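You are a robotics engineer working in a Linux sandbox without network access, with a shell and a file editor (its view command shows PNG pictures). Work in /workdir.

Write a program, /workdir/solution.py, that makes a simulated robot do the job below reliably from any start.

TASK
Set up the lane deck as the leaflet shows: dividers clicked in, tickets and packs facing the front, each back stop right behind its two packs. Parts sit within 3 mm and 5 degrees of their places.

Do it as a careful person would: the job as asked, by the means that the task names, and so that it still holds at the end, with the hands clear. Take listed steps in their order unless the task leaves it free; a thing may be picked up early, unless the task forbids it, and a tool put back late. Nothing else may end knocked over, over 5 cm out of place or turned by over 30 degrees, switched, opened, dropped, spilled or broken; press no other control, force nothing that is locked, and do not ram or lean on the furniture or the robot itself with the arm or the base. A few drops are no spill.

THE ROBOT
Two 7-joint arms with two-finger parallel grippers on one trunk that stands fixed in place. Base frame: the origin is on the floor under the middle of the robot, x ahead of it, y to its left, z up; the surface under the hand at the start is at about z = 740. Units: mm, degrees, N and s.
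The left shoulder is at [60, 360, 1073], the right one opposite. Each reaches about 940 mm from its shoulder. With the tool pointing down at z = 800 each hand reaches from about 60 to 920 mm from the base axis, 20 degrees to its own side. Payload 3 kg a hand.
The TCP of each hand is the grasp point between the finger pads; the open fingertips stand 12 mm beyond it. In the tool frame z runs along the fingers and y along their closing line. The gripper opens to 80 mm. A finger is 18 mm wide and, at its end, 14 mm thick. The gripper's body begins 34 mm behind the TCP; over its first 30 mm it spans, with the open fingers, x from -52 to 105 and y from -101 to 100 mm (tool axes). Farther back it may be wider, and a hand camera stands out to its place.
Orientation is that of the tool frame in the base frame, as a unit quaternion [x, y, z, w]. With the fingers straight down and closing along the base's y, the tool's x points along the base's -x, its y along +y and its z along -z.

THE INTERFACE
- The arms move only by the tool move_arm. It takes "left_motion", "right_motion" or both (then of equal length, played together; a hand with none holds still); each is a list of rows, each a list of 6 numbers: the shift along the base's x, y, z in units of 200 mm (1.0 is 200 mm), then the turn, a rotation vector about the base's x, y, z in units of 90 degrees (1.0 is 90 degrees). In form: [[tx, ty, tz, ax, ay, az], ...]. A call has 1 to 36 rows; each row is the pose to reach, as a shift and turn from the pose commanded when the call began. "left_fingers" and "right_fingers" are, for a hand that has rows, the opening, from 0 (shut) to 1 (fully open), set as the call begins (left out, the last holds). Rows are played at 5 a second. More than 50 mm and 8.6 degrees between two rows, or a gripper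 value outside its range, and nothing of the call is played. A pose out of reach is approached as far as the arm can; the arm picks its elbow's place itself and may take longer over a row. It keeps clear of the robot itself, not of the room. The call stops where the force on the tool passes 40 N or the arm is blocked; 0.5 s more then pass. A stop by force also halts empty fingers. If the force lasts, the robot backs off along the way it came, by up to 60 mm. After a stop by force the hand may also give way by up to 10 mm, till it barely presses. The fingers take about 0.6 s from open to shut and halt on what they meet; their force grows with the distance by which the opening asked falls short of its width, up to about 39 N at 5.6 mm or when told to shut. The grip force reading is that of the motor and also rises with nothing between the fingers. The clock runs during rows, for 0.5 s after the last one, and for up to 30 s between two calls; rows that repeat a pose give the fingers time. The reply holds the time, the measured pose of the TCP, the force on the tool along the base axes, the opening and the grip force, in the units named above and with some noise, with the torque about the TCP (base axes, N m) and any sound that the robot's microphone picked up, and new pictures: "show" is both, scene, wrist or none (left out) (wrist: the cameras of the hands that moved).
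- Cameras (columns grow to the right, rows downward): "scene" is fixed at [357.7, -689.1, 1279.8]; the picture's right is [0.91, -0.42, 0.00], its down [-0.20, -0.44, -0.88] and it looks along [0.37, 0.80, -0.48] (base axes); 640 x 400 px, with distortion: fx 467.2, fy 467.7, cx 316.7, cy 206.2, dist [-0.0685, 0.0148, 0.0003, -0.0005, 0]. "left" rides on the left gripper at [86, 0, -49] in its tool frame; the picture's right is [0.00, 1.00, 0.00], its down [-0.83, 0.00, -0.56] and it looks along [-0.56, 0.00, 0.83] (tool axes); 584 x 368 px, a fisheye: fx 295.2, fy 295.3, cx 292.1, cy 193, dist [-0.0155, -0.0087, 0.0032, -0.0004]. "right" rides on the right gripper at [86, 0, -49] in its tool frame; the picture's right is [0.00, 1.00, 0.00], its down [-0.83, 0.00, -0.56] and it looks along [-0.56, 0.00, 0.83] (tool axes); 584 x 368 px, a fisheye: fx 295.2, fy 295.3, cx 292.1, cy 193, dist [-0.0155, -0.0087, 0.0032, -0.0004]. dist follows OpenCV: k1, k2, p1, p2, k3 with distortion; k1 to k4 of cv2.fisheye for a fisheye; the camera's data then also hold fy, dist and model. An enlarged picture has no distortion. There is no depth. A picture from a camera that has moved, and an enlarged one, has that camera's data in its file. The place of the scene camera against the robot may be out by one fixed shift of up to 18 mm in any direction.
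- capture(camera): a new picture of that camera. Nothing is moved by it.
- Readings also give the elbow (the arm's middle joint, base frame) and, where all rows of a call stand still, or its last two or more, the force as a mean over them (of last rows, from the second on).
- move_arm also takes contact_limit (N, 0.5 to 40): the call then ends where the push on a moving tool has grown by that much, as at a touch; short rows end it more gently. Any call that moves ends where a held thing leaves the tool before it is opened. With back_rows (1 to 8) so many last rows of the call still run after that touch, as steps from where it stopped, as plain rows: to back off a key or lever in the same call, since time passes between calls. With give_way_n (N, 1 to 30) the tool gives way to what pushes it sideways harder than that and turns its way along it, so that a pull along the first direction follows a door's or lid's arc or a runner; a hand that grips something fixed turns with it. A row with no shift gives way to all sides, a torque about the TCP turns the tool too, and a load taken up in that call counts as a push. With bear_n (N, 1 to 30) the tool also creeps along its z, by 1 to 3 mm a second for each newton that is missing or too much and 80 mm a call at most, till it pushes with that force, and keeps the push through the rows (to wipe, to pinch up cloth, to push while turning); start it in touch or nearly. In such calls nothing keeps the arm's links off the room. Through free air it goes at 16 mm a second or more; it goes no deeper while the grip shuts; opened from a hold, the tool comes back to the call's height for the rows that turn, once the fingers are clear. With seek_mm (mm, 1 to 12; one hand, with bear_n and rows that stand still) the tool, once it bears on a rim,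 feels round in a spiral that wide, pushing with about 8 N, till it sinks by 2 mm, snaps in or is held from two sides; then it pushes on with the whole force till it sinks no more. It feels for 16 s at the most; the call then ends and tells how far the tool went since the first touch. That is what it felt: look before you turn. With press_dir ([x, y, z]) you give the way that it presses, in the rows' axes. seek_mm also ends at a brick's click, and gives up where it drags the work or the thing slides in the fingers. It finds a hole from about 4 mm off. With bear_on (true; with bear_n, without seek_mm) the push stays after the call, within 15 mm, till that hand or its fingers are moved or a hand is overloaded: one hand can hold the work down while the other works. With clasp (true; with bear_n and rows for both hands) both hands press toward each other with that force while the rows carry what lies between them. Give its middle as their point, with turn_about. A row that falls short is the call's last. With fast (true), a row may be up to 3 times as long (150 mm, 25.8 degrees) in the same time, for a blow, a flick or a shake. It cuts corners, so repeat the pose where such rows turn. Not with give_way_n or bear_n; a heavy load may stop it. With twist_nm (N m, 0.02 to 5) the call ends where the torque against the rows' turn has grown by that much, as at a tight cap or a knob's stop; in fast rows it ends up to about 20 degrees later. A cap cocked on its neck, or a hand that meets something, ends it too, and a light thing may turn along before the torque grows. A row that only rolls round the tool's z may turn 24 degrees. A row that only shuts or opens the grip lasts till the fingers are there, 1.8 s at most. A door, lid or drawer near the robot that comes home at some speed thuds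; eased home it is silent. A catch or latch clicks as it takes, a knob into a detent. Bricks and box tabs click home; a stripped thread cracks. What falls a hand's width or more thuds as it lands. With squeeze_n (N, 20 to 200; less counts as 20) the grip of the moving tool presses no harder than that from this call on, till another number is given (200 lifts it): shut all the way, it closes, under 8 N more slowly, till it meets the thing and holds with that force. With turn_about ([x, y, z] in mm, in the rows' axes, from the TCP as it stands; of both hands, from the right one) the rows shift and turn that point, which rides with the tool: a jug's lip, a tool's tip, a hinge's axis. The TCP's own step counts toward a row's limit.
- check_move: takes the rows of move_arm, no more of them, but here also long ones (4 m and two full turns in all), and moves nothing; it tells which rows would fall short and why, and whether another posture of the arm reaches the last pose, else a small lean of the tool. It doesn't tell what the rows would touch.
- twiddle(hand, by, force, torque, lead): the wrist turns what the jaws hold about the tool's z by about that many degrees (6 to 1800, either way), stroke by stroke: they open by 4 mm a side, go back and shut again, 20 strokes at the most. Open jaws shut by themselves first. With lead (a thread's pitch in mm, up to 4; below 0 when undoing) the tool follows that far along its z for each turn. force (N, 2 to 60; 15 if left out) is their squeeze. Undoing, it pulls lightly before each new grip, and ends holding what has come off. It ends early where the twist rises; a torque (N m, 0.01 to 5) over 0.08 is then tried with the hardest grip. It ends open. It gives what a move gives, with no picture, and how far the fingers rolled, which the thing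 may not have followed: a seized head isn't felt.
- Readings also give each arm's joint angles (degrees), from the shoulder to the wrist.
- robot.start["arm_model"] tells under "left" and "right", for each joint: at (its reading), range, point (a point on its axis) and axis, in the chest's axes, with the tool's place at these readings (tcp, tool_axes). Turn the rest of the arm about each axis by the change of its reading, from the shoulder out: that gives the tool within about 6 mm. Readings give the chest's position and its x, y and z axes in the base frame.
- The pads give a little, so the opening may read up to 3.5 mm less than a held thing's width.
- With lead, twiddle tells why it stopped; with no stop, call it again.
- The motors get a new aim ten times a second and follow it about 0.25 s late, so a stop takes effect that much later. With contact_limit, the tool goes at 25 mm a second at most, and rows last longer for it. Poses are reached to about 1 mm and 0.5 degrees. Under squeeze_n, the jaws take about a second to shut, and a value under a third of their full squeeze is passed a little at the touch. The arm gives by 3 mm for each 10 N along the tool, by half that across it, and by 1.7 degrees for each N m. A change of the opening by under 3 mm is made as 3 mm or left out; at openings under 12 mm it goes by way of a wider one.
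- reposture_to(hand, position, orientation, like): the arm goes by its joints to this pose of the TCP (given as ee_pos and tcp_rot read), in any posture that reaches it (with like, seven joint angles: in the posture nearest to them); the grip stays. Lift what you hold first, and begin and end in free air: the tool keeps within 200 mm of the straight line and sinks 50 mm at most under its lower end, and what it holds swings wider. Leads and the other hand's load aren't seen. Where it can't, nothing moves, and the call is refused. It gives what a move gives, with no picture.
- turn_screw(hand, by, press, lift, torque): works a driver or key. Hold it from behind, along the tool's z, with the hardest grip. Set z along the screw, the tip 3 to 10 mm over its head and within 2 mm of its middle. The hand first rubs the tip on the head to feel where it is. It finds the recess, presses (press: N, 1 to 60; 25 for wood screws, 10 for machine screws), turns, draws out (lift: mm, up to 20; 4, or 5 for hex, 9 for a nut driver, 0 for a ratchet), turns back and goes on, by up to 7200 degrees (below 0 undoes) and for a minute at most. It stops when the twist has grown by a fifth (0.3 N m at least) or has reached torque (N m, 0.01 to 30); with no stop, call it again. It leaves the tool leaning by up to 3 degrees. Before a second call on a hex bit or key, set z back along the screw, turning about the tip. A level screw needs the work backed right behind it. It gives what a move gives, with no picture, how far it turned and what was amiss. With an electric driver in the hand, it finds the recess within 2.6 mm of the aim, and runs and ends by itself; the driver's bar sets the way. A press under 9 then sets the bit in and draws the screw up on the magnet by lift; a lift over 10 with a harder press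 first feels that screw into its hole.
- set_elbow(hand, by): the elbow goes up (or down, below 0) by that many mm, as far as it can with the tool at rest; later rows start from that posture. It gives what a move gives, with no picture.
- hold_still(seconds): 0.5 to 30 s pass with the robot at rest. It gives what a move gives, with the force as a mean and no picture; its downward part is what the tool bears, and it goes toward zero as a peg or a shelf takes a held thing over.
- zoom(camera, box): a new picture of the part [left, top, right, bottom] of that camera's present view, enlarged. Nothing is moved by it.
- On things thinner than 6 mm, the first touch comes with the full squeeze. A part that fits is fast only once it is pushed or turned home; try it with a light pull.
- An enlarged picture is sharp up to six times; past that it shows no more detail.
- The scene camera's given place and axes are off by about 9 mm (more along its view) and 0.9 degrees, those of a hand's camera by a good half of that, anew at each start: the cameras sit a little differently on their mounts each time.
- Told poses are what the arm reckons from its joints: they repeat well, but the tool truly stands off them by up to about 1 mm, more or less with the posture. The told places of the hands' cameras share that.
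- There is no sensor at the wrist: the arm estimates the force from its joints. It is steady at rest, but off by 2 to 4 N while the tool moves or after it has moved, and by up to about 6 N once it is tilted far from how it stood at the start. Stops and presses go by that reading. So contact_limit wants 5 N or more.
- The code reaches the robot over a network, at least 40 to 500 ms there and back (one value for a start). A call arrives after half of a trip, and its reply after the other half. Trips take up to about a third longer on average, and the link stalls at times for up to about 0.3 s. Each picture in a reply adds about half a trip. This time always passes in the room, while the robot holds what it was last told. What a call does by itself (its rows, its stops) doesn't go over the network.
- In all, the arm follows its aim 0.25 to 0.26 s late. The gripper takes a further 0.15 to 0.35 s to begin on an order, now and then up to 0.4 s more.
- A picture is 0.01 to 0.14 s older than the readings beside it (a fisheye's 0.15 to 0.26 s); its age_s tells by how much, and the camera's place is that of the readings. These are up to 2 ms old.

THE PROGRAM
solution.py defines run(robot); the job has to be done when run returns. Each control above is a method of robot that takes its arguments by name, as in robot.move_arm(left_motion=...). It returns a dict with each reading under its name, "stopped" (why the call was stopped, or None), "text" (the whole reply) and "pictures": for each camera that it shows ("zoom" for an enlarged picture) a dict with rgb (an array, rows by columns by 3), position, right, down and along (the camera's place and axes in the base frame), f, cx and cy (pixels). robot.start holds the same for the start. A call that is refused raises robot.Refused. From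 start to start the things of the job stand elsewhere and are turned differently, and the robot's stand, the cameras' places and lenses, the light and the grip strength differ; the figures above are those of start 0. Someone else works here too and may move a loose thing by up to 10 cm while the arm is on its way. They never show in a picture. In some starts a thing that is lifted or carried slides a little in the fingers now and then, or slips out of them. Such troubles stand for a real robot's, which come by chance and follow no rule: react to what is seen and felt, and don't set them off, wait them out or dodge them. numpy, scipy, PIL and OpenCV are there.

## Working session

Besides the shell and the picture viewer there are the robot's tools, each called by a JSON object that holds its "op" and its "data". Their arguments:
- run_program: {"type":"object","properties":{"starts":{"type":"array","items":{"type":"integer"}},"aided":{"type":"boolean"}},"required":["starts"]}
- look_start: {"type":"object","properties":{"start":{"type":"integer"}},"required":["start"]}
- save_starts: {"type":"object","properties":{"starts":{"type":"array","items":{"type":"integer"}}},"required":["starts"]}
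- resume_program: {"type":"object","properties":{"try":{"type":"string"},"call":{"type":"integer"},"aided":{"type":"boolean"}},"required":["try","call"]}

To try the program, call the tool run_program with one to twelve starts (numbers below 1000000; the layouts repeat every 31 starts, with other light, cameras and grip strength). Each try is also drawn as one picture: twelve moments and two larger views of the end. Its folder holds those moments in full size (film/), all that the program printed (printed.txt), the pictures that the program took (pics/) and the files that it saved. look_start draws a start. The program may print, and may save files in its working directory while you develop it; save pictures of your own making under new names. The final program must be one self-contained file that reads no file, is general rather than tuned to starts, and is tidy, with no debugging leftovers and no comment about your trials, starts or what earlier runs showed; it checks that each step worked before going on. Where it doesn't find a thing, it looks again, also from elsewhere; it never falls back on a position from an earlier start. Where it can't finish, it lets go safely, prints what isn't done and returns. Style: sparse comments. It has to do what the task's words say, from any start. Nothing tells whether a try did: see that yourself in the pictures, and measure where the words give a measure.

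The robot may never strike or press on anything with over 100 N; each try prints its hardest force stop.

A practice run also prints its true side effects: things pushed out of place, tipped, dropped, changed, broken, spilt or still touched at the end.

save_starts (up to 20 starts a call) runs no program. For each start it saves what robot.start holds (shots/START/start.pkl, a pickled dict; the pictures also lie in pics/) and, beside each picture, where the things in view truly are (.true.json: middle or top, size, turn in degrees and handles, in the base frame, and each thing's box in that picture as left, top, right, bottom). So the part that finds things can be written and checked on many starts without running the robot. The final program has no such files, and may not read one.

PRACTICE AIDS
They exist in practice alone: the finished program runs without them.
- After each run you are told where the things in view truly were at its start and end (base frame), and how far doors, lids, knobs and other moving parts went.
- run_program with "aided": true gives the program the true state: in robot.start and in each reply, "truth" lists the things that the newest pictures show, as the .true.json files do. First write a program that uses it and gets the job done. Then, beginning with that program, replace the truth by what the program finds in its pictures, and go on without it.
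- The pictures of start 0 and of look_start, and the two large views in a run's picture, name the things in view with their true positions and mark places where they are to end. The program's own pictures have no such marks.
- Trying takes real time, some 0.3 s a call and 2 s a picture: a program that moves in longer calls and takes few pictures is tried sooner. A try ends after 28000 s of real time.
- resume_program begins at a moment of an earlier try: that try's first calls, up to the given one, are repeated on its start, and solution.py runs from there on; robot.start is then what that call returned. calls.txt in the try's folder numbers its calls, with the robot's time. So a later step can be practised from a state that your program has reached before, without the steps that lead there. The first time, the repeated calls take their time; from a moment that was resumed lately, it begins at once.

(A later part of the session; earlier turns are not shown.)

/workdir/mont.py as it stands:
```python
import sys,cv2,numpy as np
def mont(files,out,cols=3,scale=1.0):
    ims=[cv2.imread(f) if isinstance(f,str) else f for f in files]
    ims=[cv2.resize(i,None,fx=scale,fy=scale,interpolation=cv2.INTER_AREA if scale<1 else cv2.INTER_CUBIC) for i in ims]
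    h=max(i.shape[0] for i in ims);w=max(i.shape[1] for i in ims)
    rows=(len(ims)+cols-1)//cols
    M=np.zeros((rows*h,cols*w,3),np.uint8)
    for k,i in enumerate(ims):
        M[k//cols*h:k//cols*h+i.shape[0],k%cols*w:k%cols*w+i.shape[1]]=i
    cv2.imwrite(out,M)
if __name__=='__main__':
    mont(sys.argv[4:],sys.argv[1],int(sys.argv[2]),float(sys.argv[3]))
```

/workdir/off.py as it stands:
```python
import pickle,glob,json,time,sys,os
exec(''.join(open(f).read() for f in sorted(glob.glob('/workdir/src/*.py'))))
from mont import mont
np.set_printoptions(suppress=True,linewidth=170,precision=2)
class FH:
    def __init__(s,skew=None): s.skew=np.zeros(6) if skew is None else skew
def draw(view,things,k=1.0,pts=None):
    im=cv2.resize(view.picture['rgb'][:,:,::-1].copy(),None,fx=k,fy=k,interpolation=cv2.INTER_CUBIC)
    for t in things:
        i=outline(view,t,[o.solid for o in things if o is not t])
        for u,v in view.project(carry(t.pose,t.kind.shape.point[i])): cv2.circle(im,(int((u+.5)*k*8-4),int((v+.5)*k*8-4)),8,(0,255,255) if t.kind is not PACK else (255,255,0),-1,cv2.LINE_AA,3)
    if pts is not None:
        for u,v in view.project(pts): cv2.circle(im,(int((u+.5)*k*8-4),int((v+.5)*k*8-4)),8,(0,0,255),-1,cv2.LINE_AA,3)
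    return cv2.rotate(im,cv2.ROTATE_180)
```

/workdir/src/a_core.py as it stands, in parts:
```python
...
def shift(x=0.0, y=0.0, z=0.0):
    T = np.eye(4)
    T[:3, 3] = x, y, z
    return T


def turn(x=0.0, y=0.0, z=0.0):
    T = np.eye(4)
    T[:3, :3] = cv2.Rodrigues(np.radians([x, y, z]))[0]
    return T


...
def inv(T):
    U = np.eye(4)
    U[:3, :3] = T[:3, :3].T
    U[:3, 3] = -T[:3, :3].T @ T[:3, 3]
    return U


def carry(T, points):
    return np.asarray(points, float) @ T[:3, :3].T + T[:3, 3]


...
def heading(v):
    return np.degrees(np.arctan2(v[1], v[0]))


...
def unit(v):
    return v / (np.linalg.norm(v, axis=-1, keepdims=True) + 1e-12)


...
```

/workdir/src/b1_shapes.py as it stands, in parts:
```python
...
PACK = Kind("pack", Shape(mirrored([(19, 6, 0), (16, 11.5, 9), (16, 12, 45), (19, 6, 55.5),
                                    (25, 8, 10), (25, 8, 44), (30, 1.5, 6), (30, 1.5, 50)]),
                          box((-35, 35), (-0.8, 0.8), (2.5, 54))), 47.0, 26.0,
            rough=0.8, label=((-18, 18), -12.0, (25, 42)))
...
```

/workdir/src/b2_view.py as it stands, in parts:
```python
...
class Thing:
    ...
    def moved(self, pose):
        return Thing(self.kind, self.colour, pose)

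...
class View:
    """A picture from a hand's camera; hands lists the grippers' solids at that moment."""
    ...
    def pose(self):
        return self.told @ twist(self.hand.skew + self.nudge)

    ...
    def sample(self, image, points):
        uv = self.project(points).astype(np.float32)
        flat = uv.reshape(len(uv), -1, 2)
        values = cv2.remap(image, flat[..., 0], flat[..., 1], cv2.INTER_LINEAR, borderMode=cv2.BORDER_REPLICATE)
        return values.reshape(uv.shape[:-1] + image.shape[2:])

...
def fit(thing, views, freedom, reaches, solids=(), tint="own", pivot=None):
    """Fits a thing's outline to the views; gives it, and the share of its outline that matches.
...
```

{"op": "run_program", "data": {"starts": [33,34,47,51,54,56,57,37], "aided": true}}

```text
start 33: the program ran to its end; ended at 64 s after 37 calls; force stops 0; side effects: none; picture: runs/011_start33/film.png
truly, at the start (base frame, mm): aloe price fence middle [828.0, 319.0, 766.0], turned -113.0 degrees; back stop middle [749.0, 233.0, 788.0], turned -113.0 degrees; aloe mini wipes pack middle [609.0, -213.0, 768.0], turned -75.0 degrees; aloe mini wipes pack middle [732.0, -314.0, 768.0], turned -65.0 degrees; peach price fence middle [865.0, 304.0, 766.0], turned -113.0 degrees; back stop middle [786.0, 218.0, 788.0], turned -113.0 degrees; peach mini wipes pack middle [521.0, -182.0, 768.0], turned -110.0 degrees; peach mini wipes pack middle [576.0, -361.0, 768.0], turned -61.0 degrees; violet price fence middle [791.0, 334.0, 766.0], turned -113.0 degrees; back stop middle [823.0, 202.0, 788.0], turned -113.0 degrees; violet mini wipes pack middle [799.0, -149.0, 768.0], turned -103.0 degrees; violet mini wipes pack middle [634.0, -322.0, 768.0],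 turned -92.0 degrees; lane divider middle [578.0, 185.0, 766.0], turned -87.0 degrees; lane divider middle [642.0, 238.0, 766.0], turned -76.0 degrees; lane divider middle [562.0, 309.0, 745.0], turned 83.0 degrees; lane divider middle [576.0, 376.0, 766.0], turned -69.0 degrees
truly, at the end (base frame, mm): aloe price fence middle [828.0, 319.0, 766.0], turned -113.0 degrees; back stop middle [749.0, 233.0, 788.0], turned -113.0 degrees; aloe mini wipes pack middle [609.0, -213.0, 768.0], turned -75.0 degrees; aloe mini wipes pack middle [732.0, -314.0, 768.0], turned -65.0 degrees; peach price fence middle [865.0, 304.0, 766.0], turned -113.0 degrees; back stop middle [786.0, 218.0, 788.0], turned -113.0 degrees; peach mini wipes pack middle [521.0, -182.0, 768.0], turned -110.0 degrees; peach mini wipes pack middle [576.0, -361.0, 768.0], turned -61.0 degrees; violet price fence middle [791.0, 334.0, 766.0], turned -113.0 degrees; back stop middle [823.0, 202.0, 788.0], turned -113.0 degrees; violet mini wipes pack middle [799.0, -149.0, 768.0], turned -103.0 degrees; violet mini wipes pack middle [634.0, -322.0, 768.0], turned -92.0 degrees; lane divider middle [578.0, 185.0, 766.0], turned -87.0 degrees; lane divider middle [642.0, 238.0, 766.0], turned -76.0 degrees; lane divider middle [562.0, 309.0, 745.0], turned 83.0 degrees; lane divider middle [576.0, 376.0, 766.0], turned -69.0 degrees

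start 34: the program ran to its end; ended at 66 s after 37 calls; force stops 0; side effects: none; picture: runs/011_start34/film.png
truly, at the start (base frame, mm): aloe price fence middle [769.0, 159.0, 766.0], turned -89.0 degrees; back stop middle [730.0, 48.0, 788.0], turned -89.0 degrees; aloe mini wipes pack middle [462.0, -309.0, 768.0], turned 141.0 degrees; aloe mini wipes pack middle [727.0, -450.0, 768.0], turned -96.0 degrees; peach price fence middle [809.0, 159.0, 766.0], turned -89.0 degrees; back stop middle [770.0, 49.0, 788.0], turned -89.0 degrees; peach mini wipes pack middle [656.0, -289.0, 768.0], turned -97.0 degrees; peach mini wipes pack middle [487.0, -441.0, 768.0], turned -109.0 degrees; violet price fence middle [729.0, 158.0, 766.0], turned -89.0 degrees; back stop middle [810.0, 49.0, 788.0], turned -89.0 degrees; violet mini wipes pack middle [730.0, -334.0, 768.0], turned -84.0 degrees; violet mini wipes pack middle [652.0, -464.0, 768.0], turned -62.0 degrees; lane divider middle [544.0, 95.0, 766.0], turned -74.0 degrees; lane divider middle [494.0, 152.0, 766.0], turned -94.0 degrees; lane divider middle [620.0, 201.0, 766.0], turned -82.0 degrees; lane divider middle [700.0, 288.0, 766.0], turned -64.0 degrees
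truly, at the end (base frame, mm): aloe price fence middle [769.0, 159.0, 766.0], turned -89.0 degrees; back stop middle [730.0, 48.0, 788.0], turned -89.0 degrees; aloe mini wipes pack middle [462.0, -309.0, 768.0], turned 141.0 degrees; aloe mini wipes pack middle [727.0, -450.0, 768.0], turned -96.0 degrees; peach price fence middle [809.0, 159.0, 766.0], turned -89.0 degrees; back stop middle [770.0, 49.0, 788.0], turned -89.0 degrees; peach mini wipes pack middle [656.0, -289.0, 768.0], turned -97.0 degrees; peach mini wipes pack middle [487.0, -441.0, 768.0], turned -109.0 degrees; violet price fence middle [729.0, 158.0, 766.0], turned -89.0 degrees; back stop middle [810.0, 49.0, 788.0], turned -89.0 degrees; violet mini wipes pack middle [730.0, -334.0, 768.0], turned -84.0 degrees; violet mini wipes pack middle [652.0, -464.0, 768.0], turned -62.0 degrees; lane divider middle [544.0, 95.0, 766.0], turned -74.0 degrees; lane divider middle [494.0, 152.0, 766.0], turned -94.0 degrees; lane divider middle [620.0, 201.0, 766.0], turned -82.0 degrees; lane divider middle [700.0, 288.0, 766.0], turned -64.0 degrees

start 47: the program ran to its end; ended at 77 s after 37 calls; force stops 0; side effects: none; picture: runs/011_start47/film.png
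truly, at the start (base frame, mm): aloe price fence middle [850.0, 396.0, 766.0], turned -69.0 degrees; back stop middle [852.0, 278.0, 788.0], turned -69.0 degrees; aloe mini wipes pack middle [572.0, -92.0, 768.0], turned -87.0 degrees; aloe mini wipes pack middle [719.0, -274.0, 768.0], turned -75.0 degrees; peach price fence middle [888.0, 410.0, 766.0], turned -69.0 degrees; back stop middle [890.0, 293.0, 788.0], turned -69.0 degrees; peach mini wipes pack middle [667.0, -111.0, 768.0], turned -61.0 degrees; peach mini wipes pack middle [545.0, -242.0, 768.0], turned -113.0 degrees; violet price fence middle [813.0, 381.0, 766.0], turned -69.0 degrees; back stop middle [927.0, 307.0, 788.0], turned -69.0 degrees; violet mini wipes pack middle [737.0, -97.0, 768.0], turned -98.0 degrees; violet mini wipes pack middle [647.0, -272.0, 768.0], turned -78.0 degrees; lane divider middle [632.0, 300.0, 745.0], turned 82.0 degrees; lane divider middle [618.0, 364.0, 766.0], turned -89.0 degrees; lane divider middle [642.0, 406.0, 766.0], turned -91.0 degrees; lane divider middle [684.0, 484.0, 745.0], turned 80.0 degrees
truly, at the end (base frame, mm): aloe price fence middle [850.0, 396.0, 766.0], turned -69.0 degrees; back stop middle [852.0, 278.0, 788.0], turned -69.0 degrees; aloe mini wipes pack middle [572.0, -92.0, 768.0], turned -87.0 degrees; aloe mini wipes pack middle [719.0, -274.0, 768.0], turned -75.0 degrees; peach price fence middle [888.0, 410.0, 766.0], turned -69.0 degrees; back stop middle [890.0, 293.0, 788.0], turned -69.0 degrees; peach mini wipes pack middle [667.0, -111.0, 768.0], turned -61.0 degrees; peach mini wipes pack middle [545.0, -242.0, 768.0], turned -113.0 degrees; violet price fence middle [813.0, 381.0, 766.0], turned -69.0 degrees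; back stop middle [927.0, 307.0, 788.0], turned -69.0 degrees; violet mini wipes pack middle [737.0, -97.0, 768.0], turned -98.0 degrees; violet mini wipes pack middle [647.0, -272.0, 768.0], turned -78.0 degrees; lane divider middle [632.0, 300.0, 745.0], turned 82.0 degrees; lane divider middle [618.0, 364.0, 766.0], turned -89.0 degrees; lane divider middle [642.0, 406.0, 766.0], turned -91.0 degrees; lane divider middle [684.0, 484.0, 745.0], turned 80.0 degrees

start 51: the program ran to its end; ended at 74 s after 37 calls; force stops 0; side effects: none; picture: runs/011_start51/film.png
truly, at the start (base frame, mm): aloe price fence middle [808.0, 347.0, 766.0], turned -67.0 degrees; back stop middle [815.0, 230.0, 788.0], turned -67.0 degrees; aloe mini wipes pack middle [477.0, -41.0, 768.0], turned -55.0 degrees; aloe mini wipes pack middle [738.0, -276.0, 768.0], turned -112.0 degrees; peach price fence middle [844.0, 362.0, 766.0], turned -67.0 degrees; back stop middle [851.0, 246.0, 788.0], turned -67.0 degrees; peach mini wipes pack middle [649.0, -166.0, 768.0], turned -100.0 degrees; peach mini wipes pack middle [566.0, -304.0, 768.0], turned -95.0 degrees; violet price fence middle [771.0, 331.0, 766.0], turned -67.0 degrees; back stop middle [888.0, 261.0, 788.0], turned -67.0 degrees; violet mini wipes pack middle [733.0, -117.0, 768.0], turned -174.0 degrees; violet mini wipes pack middle [617.0, -319.0, 768.0], turned -90.0 degrees; lane divider middle [616.0, 265.0, 766.0], turned -96.0 degrees; lane divider middle [634.0, 225.0, 766.0], turned -91.0 degrees; lane divider middle [597.0, 324.0, 766.0], turned -98.0 degrees; lane divider middle [529.0, 433.0, 766.0], turned -78.0 degrees
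truly, at the end (base frame, mm): aloe price fence middle [808.0, 347.0, 766.0], turned -67.0 degrees; back stop middle [815.0, 230.0, 788.0], turned -67.0 degrees; aloe mini wipes pack middle [477.0, -41.0, 768.0], turned -55.0 degrees; aloe mini wipes pack middle [738.0, -276.0, 768.0], turned -112.0 degrees; peach price fence middle [844.0, 362.0, 766.0], turned -67.0 degrees; back stop middle [851.0, 246.0, 788.0], turned -67.0 degrees; peach mini wipes pack middle [649.0, -166.0, 768.0], turned -100.0 degrees; peach mini wipes pack middle [566.0, -304.0, 768.0], turned -95.0 degrees; violet price fence middle [771.0, 331.0, 766.0], turned -67.0 degrees; back stop middle [888.0, 261.0, 788.0], turned -67.0 degrees; violet mini wipes pack middle [733.0, -117.0, 768.0], turned -174.0 degrees; violet mini wipes pack middle [617.0, -319.0, 768.0], turned -90.0 degrees; lane divider middle [616.0, 265.0, 766.0], turned -96.0 degrees; lane divider middle [634.0, 225.0, 766.0], turned -91.0 degrees; lane divider middle [597.0, 324.0, 766.0], turned -98.0 degrees; lane divider middle [529.0, 433.0, 766.0], turned -78.0 degrees

start 54: the program ran to its end; ended at 62 s after 37 calls; force stops 0; side effects: none; picture: runs/011_start54/film.png
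truly, at the start (base frame, mm): aloe price fence middle [771.0, 145.0, 766.0], turned -81.0 degrees; back stop middle [749.0, 30.0, 788.0], turned -81.0 degrees; aloe mini wipes pack middle [595.0, -338.0, 768.0], turned 65.0 degrees; aloe mini wipes pack middle [790.0, -402.0, 768.0], turned -83.0 degrees; peach price fence middle [811.0, 151.0, 766.0], turned -81.0 degrees; back stop middle [789.0, 36.0, 788.0], turned -81.0 degrees; peach mini wipes pack middle [669.0, -296.0, 768.0], turned -103.0 degrees; peach mini wipes pack middle [489.0, -409.0, 768.0], turned -115.0 degrees; violet price fence middle [732.0, 139.0, 766.0], turned -81.0 degrees; back stop middle [828.0, 42.0, 788.0], turned -81.0 degrees; violet mini wipes pack middle [806.0, -303.0, 768.0], turned -85.0 degrees; violet mini wipes pack middle [554.0, -455.0, 768.0], turned -77.0 degrees; lane divider middle [557.0, 117.0, 766.0], turned -88.0 degrees; lane divider middle [523.0, 85.0, 766.0], turned -90.0 degrees; lane divider middle [555.0, 174.0, 766.0], turned -67.0 degrees; lane divider middle [674.0, 276.0, 766.0], turned -118.0 degrees
truly, at the end (base frame, mm): aloe price fence middle [771.0, 145.0, 766.0], turned -81.0 degrees; back stop middle [749.0, 30.0, 788.0], turned -81.0 degrees; aloe mini wipes pack middle [595.0, -338.0, 768.0], turned 65.0 degrees; aloe mini wipes pack middle [790.0, -402.0, 768.0], turned -83.0 degrees; peach price fence middle [811.0, 151.0, 766.0], turned -81.0 degrees; back stop middle [789.0, 36.0, 788.0], turned -81.0 degrees; peach mini wipes pack middle [669.0, -296.0, 768.0], turned -103.0 degrees; peach mini wipes pack middle [489.0, -409.0, 768.0], turned -115.0 degrees; violet price fence middle [732.0, 139.0, 766.0], turned -81.0 degrees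; back stop middle [828.0, 42.0, 788.0], turned -81.0 degrees; violet mini wipes pack middle [806.0, -303.0, 768.0], turned -85.0 degrees; violet mini wipes pack middle [554.0, -455.0, 768.0], turned -77.0 degrees; lane divider middle [557.0, 117.0, 766.0], turned -88.0 degrees; lane divider middle [523.0, 85.0, 766.0], turned -90.0 degrees; lane divider middle [555.0, 174.0, 766.0], turned -67.0 degrees; lane divider middle [674.0, 276.0, 766.0], turned -118.0 degrees

start 56: the program ran to its end; ended at 68 s after 37 calls; force stops 0; side effects: none; picture: runs/011_start56/film.png
truly, at the start (base frame, mm): aloe price fence middle [835.0, 308.0, 766.0], turned -74.0 degrees; back stop middle [828.0, 191.0, 788.0], turned -74.0 degrees; aloe mini wipes pack middle [626.0, -219.0, 768.0], turned -78.0 degrees; aloe mini wipes pack middle [865.0, -340.0, 768.0], turned -178.0 degrees; peach price fence middle [874.0, 319.0, 766.0], turned -74.0 degrees; back stop middle [866.0, 202.0, 788.0], turned -74.0 degrees; peach mini wipes pack middle [692.0, -216.0, 768.0], turned -92.0 degrees; peach mini wipes pack middle [580.0, -346.0, 768.0], turned -7.0 degrees; violet price fence middle [797.0, 297.0, 766.0], turned -74.0 degrees; back stop middle [905.0, 214.0, 788.0], turned -74.0 degrees; violet mini wipes pack middle [770.0, -142.0, 768.0], turned -90.0 degrees; violet mini wipes pack middle [573.0, -225.0, 768.0], turned -94.0 degrees; lane divider middle [579.0, 208.0, 766.0], turned -100.0 degrees; lane divider middle [658.0, 268.0, 766.0], turned -94.0 degrees; lane divider middle [583.0, 317.0, 766.0], turned -89.0 degrees; lane divider middle [687.0, 388.0, 766.0], turned -108.0 degrees
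truly, at the end (base frame, mm): aloe price fence middle [835.0, 308.0, 766.0], turned -74.0 degrees; back stop middle [828.0, 191.0, 788.0], turned -74.0 degrees; aloe mini wipes pack middle [626.0, -219.0, 768.0], turned -78.0 degrees; aloe mini wipes pack middle [865.0, -340.0, 768.0], turned -178.0 degrees; peach price fence middle [874.0, 319.0, 766.0], turned -74.0 degrees; back stop middle [866.0, 202.0, 788.0], turned -74.0 degrees; peach mini wipes pack middle [692.0, -216.0, 768.0], turned -92.0 degrees; peach mini wipes pack middle [580.0, -346.0, 768.0], turned -7.0 degrees; violet price fence middle [797.0, 297.0, 766.0], turned -74.0 degrees; back stop middle [905.0, 214.0, 788.0], turned -74.0 degrees; violet mini wipes pack middle [770.0, -142.0, 768.0], turned -90.0 degrees; violet mini wipes pack middle [573.0, -225.0, 768.0], turned -94.0 degrees; lane divider middle [579.0, 208.0, 766.0], turned -100.0 degrees; lane divider middle [658.0, 268.0, 766.0], turned -94.0 degrees; lane divider middle [583.0, 317.0, 766.0], turned -89.0 degrees; lane divider middle [687.0, 388.0, 766.0], turned -108.0 degrees

start 57: the program ran to its end; ended at 68 s after 37 calls; force stops 0; side effects: none; picture: runs/011_start57/film.png
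truly, at the start (base frame, mm): aloe price fence middle [774.0, 306.0, 766.0], turned -94.0 degrees; back stop middle [726.0, 199.0, 788.0], turned -94.0 degrees; aloe mini wipes pack middle [568.0, -167.0, 768.0], turned -104.0 degrees; aloe mini wipes pack middle [807.0, -160.0, 768.0], turned -83.0 degrees; peach price fence middle [813.0, 303.0, 766.0], turned -94.0 degrees; back stop middle [766.0, 196.0, 788.0], turned -94.0 degrees; peach mini wipes pack middle [677.0, -145.0, 768.0], turned -88.0 degrees; peach mini wipes pack middle [562.0, -261.0, 768.0], turned -176.0 degrees; violet price fence middle [734.0, 309.0, 766.0], turned -94.0 degrees; back stop middle [806.0, 193.0, 788.0], turned -94.0 degrees; violet mini wipes pack middle [728.0, -97.0, 768.0], turned -78.0 degrees; violet mini wipes pack middle [701.0, -304.0, 768.0], turned -65.0 degrees; lane divider middle [547.0, 257.0, 745.0], turned 73.0 degrees; lane divider middle [595.0, 315.0, 766.0], turned -84.0 degrees; lane divider middle [627.0, 357.0, 766.0], turned -91.0 degrees; lane divider middle [566.0, 416.0, 766.0], turned -88.0 degrees
truly, at the end (base frame, mm): aloe price fence middle [774.0, 306.0, 766.0], turned -94.0 degrees; back stop middle [726.0, 199.0, 788.0], turned -94.0 degrees; aloe mini wipes pack middle [568.0, -167.0, 768.0], turned -104.0 degrees; aloe mini wipes pack middle [807.0, -160.0, 768.0], turned -83.0 degrees; peach price fence middle [813.0, 303.0, 766.0], turned -94.0 degrees; back stop middle [766.0, 196.0, 788.0], turned -94.0 degrees; peach mini wipes pack middle [677.0, -145.0, 768.0], turned -88.0 degrees; peach mini wipes pack middle [562.0, -261.0, 768.0], turned -176.0 degrees; violet price fence middle [734.0, 309.0, 766.0], turned -94.0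 degrees; back stop middle [806.0, 193.0, 788.0], turned -94.0 degrees; violet mini wipes pack middle [728.0, -97.0, 768.0], turned -78.0 degrees; violet mini wipes pack middle [701.0, -304.0, 768.0], turned -65.0 degrees; lane divider middle [547.0, 257.0, 745.0], turned 73.0 degrees; lane divider middle [595.0, 315.0, 766.0], turned -84.0 degrees; lane divider middle [627.0, 357.0, 766.0], turned -91.0 degrees; lane divider middle [566.0, 416.0, 766.0], turned -88.0 degrees

start 37: the program ran to its end; ended at 63 s after 37 calls; force stops 0; side effects: none; picture: runs/011_start37/film.png
truly, at the start (base frame, mm): aloe price fence middle [854.0, 307.0, 766.0], turned -78.0 degrees; back stop middle [838.0, 192.0, 788.0], turned -78.0 degrees; aloe mini wipes pack middle [488.0, -115.0, 768.0], turned -112.0 degrees; aloe mini wipes pack middle [712.0, -325.0, 768.0], turned -95.0 degrees; peach price fence middle [894.0, 316.0, 766.0], turned -78.0 degrees; back stop middle [877.0, 200.0, 788.0], turned -78.0 degrees; peach mini wipes pack middle [688.0, -223.0, 768.0], turned -96.0 degrees; peach mini wipes pack middle [492.0, -216.0, 768.0], turned 66.0 degrees; violet price fence middle [815.0, 299.0, 766.0], turned -78.0 degrees; back stop middle [916.0, 208.0, 788.0], turned -78.0 degrees; violet mini wipes pack middle [597.0, -205.0, 768.0], turned -112.0 degrees; violet mini wipes pack middle [615.0, -340.0, 768.0], turned -57.0 degrees; lane divider middle [661.0, 195.0, 766.0], turned -108.0 degrees; lane divider middle [600.0, 255.0, 766.0], turned -94.0 degrees; lane divider middle [547.0, 309.0, 766.0], turned -91.0 degrees; lane divider middle [600.0, 389.0, 766.0], turned -100.0 degrees
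truly, at the end (base frame, mm): aloe price fence middle [854.0, 307.0, 766.0], turned -78.0 degrees; back stop middle [838.0, 192.0, 788.0], turned -78.0 degrees; aloe mini wipes pack middle [488.0, -115.0, 768.0], turned -112.0 degrees; aloe mini wipes pack middle [712.0, -325.0, 768.0], turned -95.0 degrees; peach price fence middle [894.0, 316.0, 766.0], turned -78.0 degrees; back stop middle [877.0, 200.0, 788.0], turned -78.0 degrees; peach mini wipes pack middle [688.0, -223.0, 768.0], turned -96.0 degrees; peach mini wipes pack middle [492.0, -216.0, 768.0], turned 66.0 degrees; violet price fence middle [815.0, 299.0, 766.0], turned -78.0 degrees; back stop middle [916.0, 208.0, 788.0], turned -78.0 degrees; violet mini wipes pack middle [597.0, -205.0, 768.0], turned -112.0 degrees; violet mini wipes pack middle [615.0, -340.0, 768.0], turned -57.0 degrees; lane divider middle [661.0, 195.0, 766.0], turned -108.0 degrees; lane divider middle [600.0, 255.0, 766.0], turned -94.0 degrees; lane divider middle [547.0, 309.0, 766.0], turned -91.0 degrees; lane divider middle [600.0, 389.0, 766.0], turned -100.0 degrees
```

```bash
cd /workdir; for d in runs/011*; do echo $d; cat $d/printed.txt; done; df -h . | tail -1; cat > t5.py <<'EOF'
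from off import *
ims=[]
for s in (34,47):
    R=pickle.load(open(f'runs/011_start{s}/rec.pkl','rb'))
    ims+=[cv2.rotate(r['pic']['rgb'][:,:,::-1].copy(),cv2.ROTATE_180) for r in R if r['tag']=='survey']
mont(ims,'v/a.png',3,1)
print(R[0]['truth'][:2] if isinstance(R[0]['truth'],list) else R[0]['truth'].keys())
EOF
python3 t5.py
```

```text
runs/011_start33
runs/011_start34
runs/011_start37
runs/011_start47
runs/011_start51
runs/011_start54
runs/011_start56
runs/011_start57
/dev/vda        252G  2.1G   80G   3% /
[{'name': 'aloe price fence', 'centre': [850.0, 396.0, 766.0], 'size': [72.0, 4.0, 40.0], 'yaw': -69.0, 'tilt': 0, 'foot_top_z': [746.0, 786.0]}, {'name': 'back stop', 'centre': [852.0, 278.0, 788.0], 'size': [46.0, 4.0, 84.0], 'yaw': -69.0, 'tilt': 0, 'foot_top_z': [746.0, 830.0]}]
```

View /workdir/v/a.png

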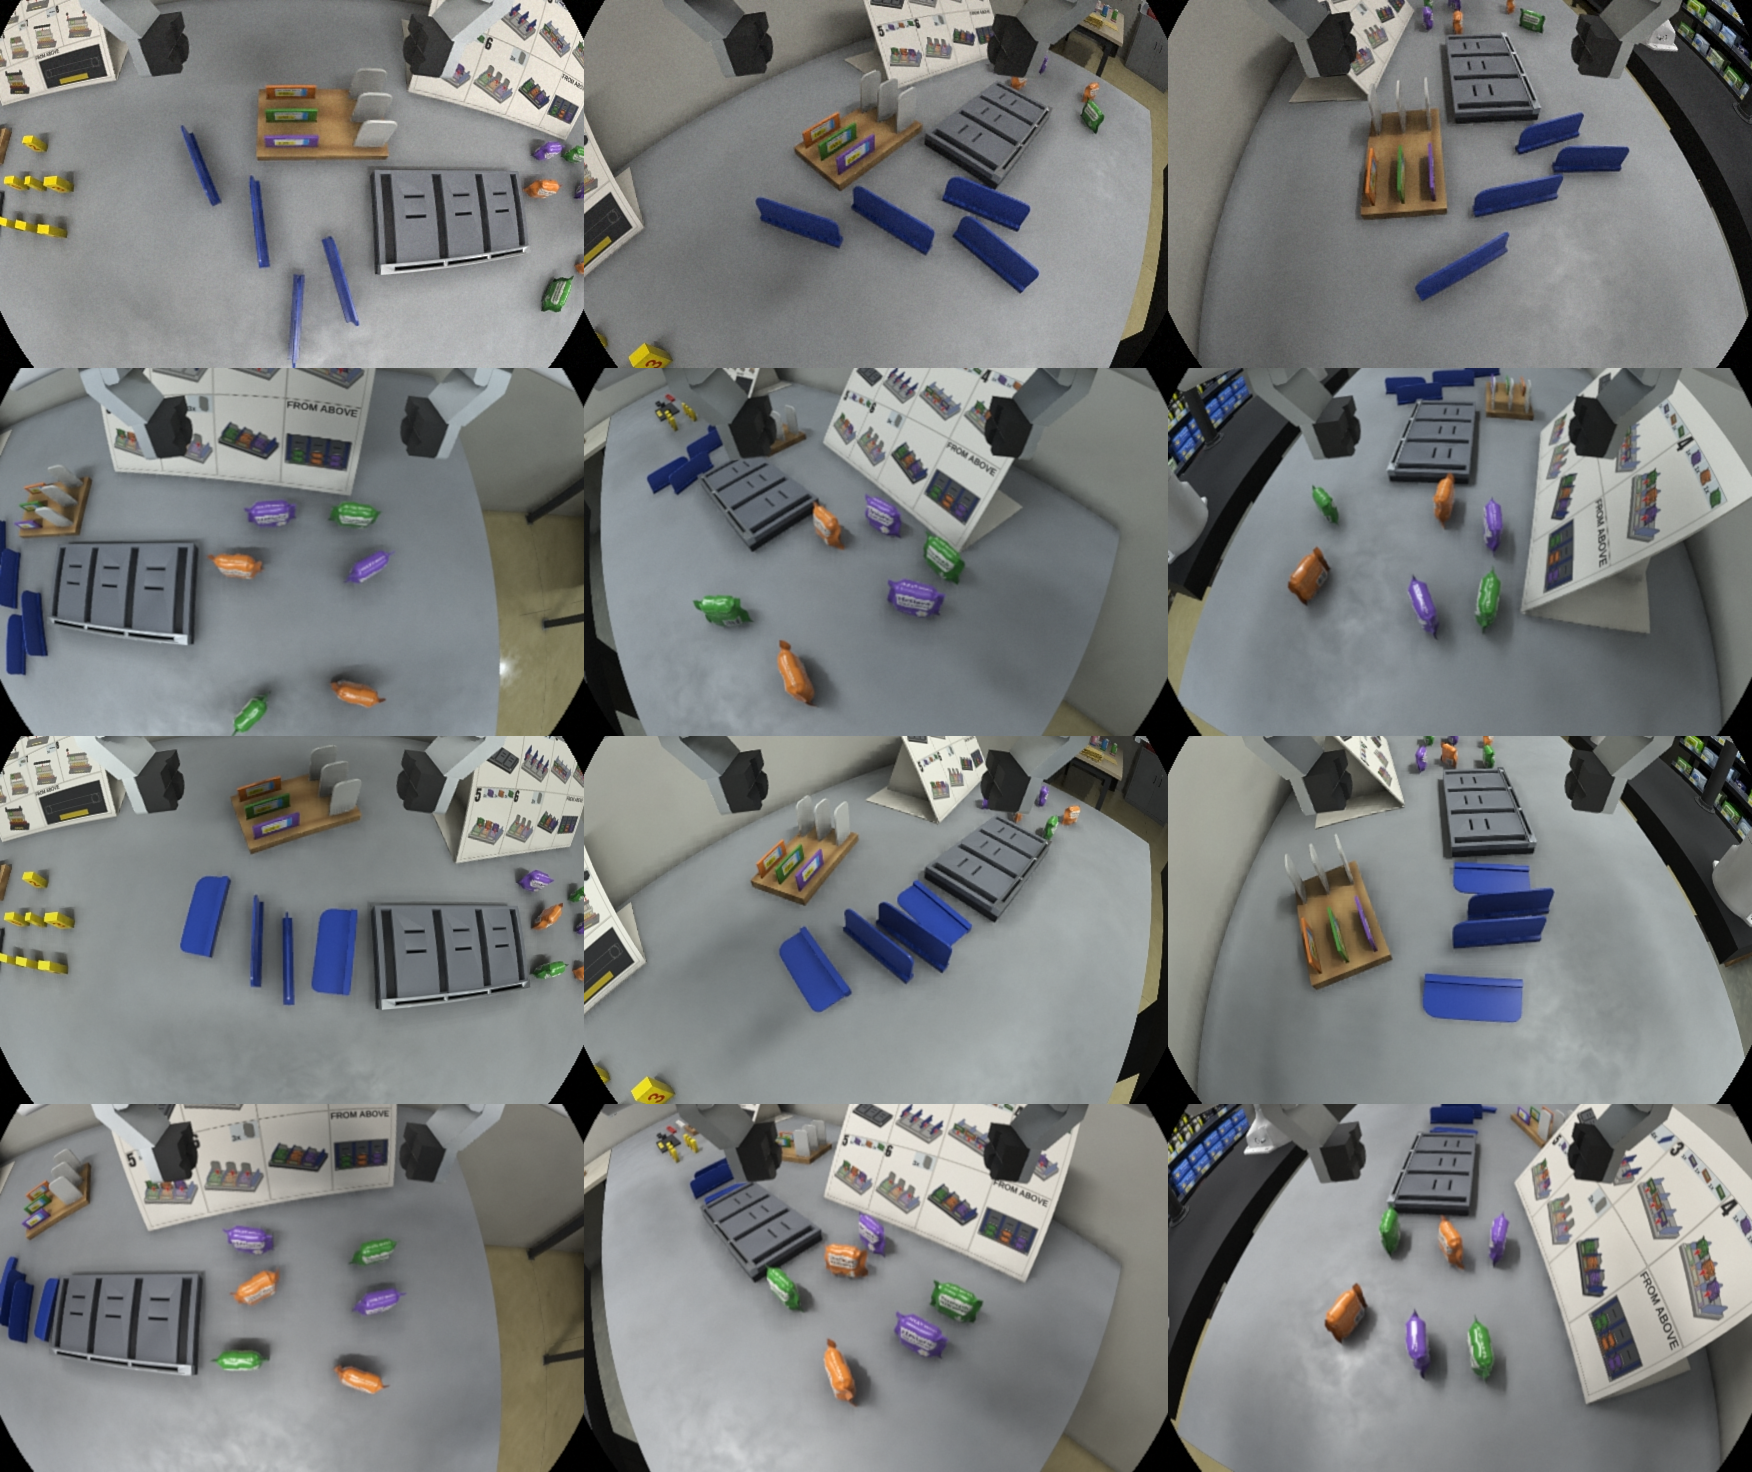

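```bash
cd /workdir && cat > t6.py <<'EOF'
from off import *
# rectified textures of packs and fences
R=pickle.load(open('rec1.pkl','rb'))
H=FH(np.array([-.21,2.65,-1.35,-.25,-.12,.49]))
ims=[]
for name,col,c,yaw in (('peach','orange',[478,-200],-54),('violet','violet',[697,-318],-85),('aloe','green',[624,-177],-116)):
    V=[View(r['pic'],H) for r in R if r['tag']==name]
    t=Thing(PACK,col,shift(*c,740)@turn(z=yaw))
    t0=time.time()
    f,s=fit(t.moved(shift(3,-3,0)@t.pose@turn(z=4)),V,[10,10,.01,.01,.01,10],(8,5,3,2)); print(f.pose[:3,3],heading(f.pose[:,0]),s,time.time()-t0)
    for side in (-1,1):
        v=max(V,key=lambda v:unit(carry(inv(f.pose),v.pose[:3,3]))[1]*side)
        X,Z=np.meshgrid(np.arange(-40,40,.25),np.arange(60,-4,-.25))
        Y=side*np.minimum(np.interp(np.abs(X),[0,16,25,31,36],[13,12,8,1.5,1]),np.interp(Z,[0,9,20,36,46,56],[6,11.5,13,13,12,6]))
        P=carry(f.pose,np.stack([X,Y,Z],-1))
        ims.append(np.uint8(np.clip(v.sample(v.rgb,P),0,255))[:,:,::-1])
R=pickle.load(open('runs/010_start0/rec.pkl','rb'))
mont(ims,'v/a.png',6,1)
EOF
python3 t6.py
```

```text
[ 477.54 -199.56  740.  ] -53.06891872621893 0.6026395262750464 0.15558147430419922
[ 697.17 -318.28  740.  ] -84.58208390546123 0.6862537525619777 0.11563396453857422
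[ 624.23 -176.83  740.  ] -114.67492753371403 0.6136910279578773 0.12919163703918457
```

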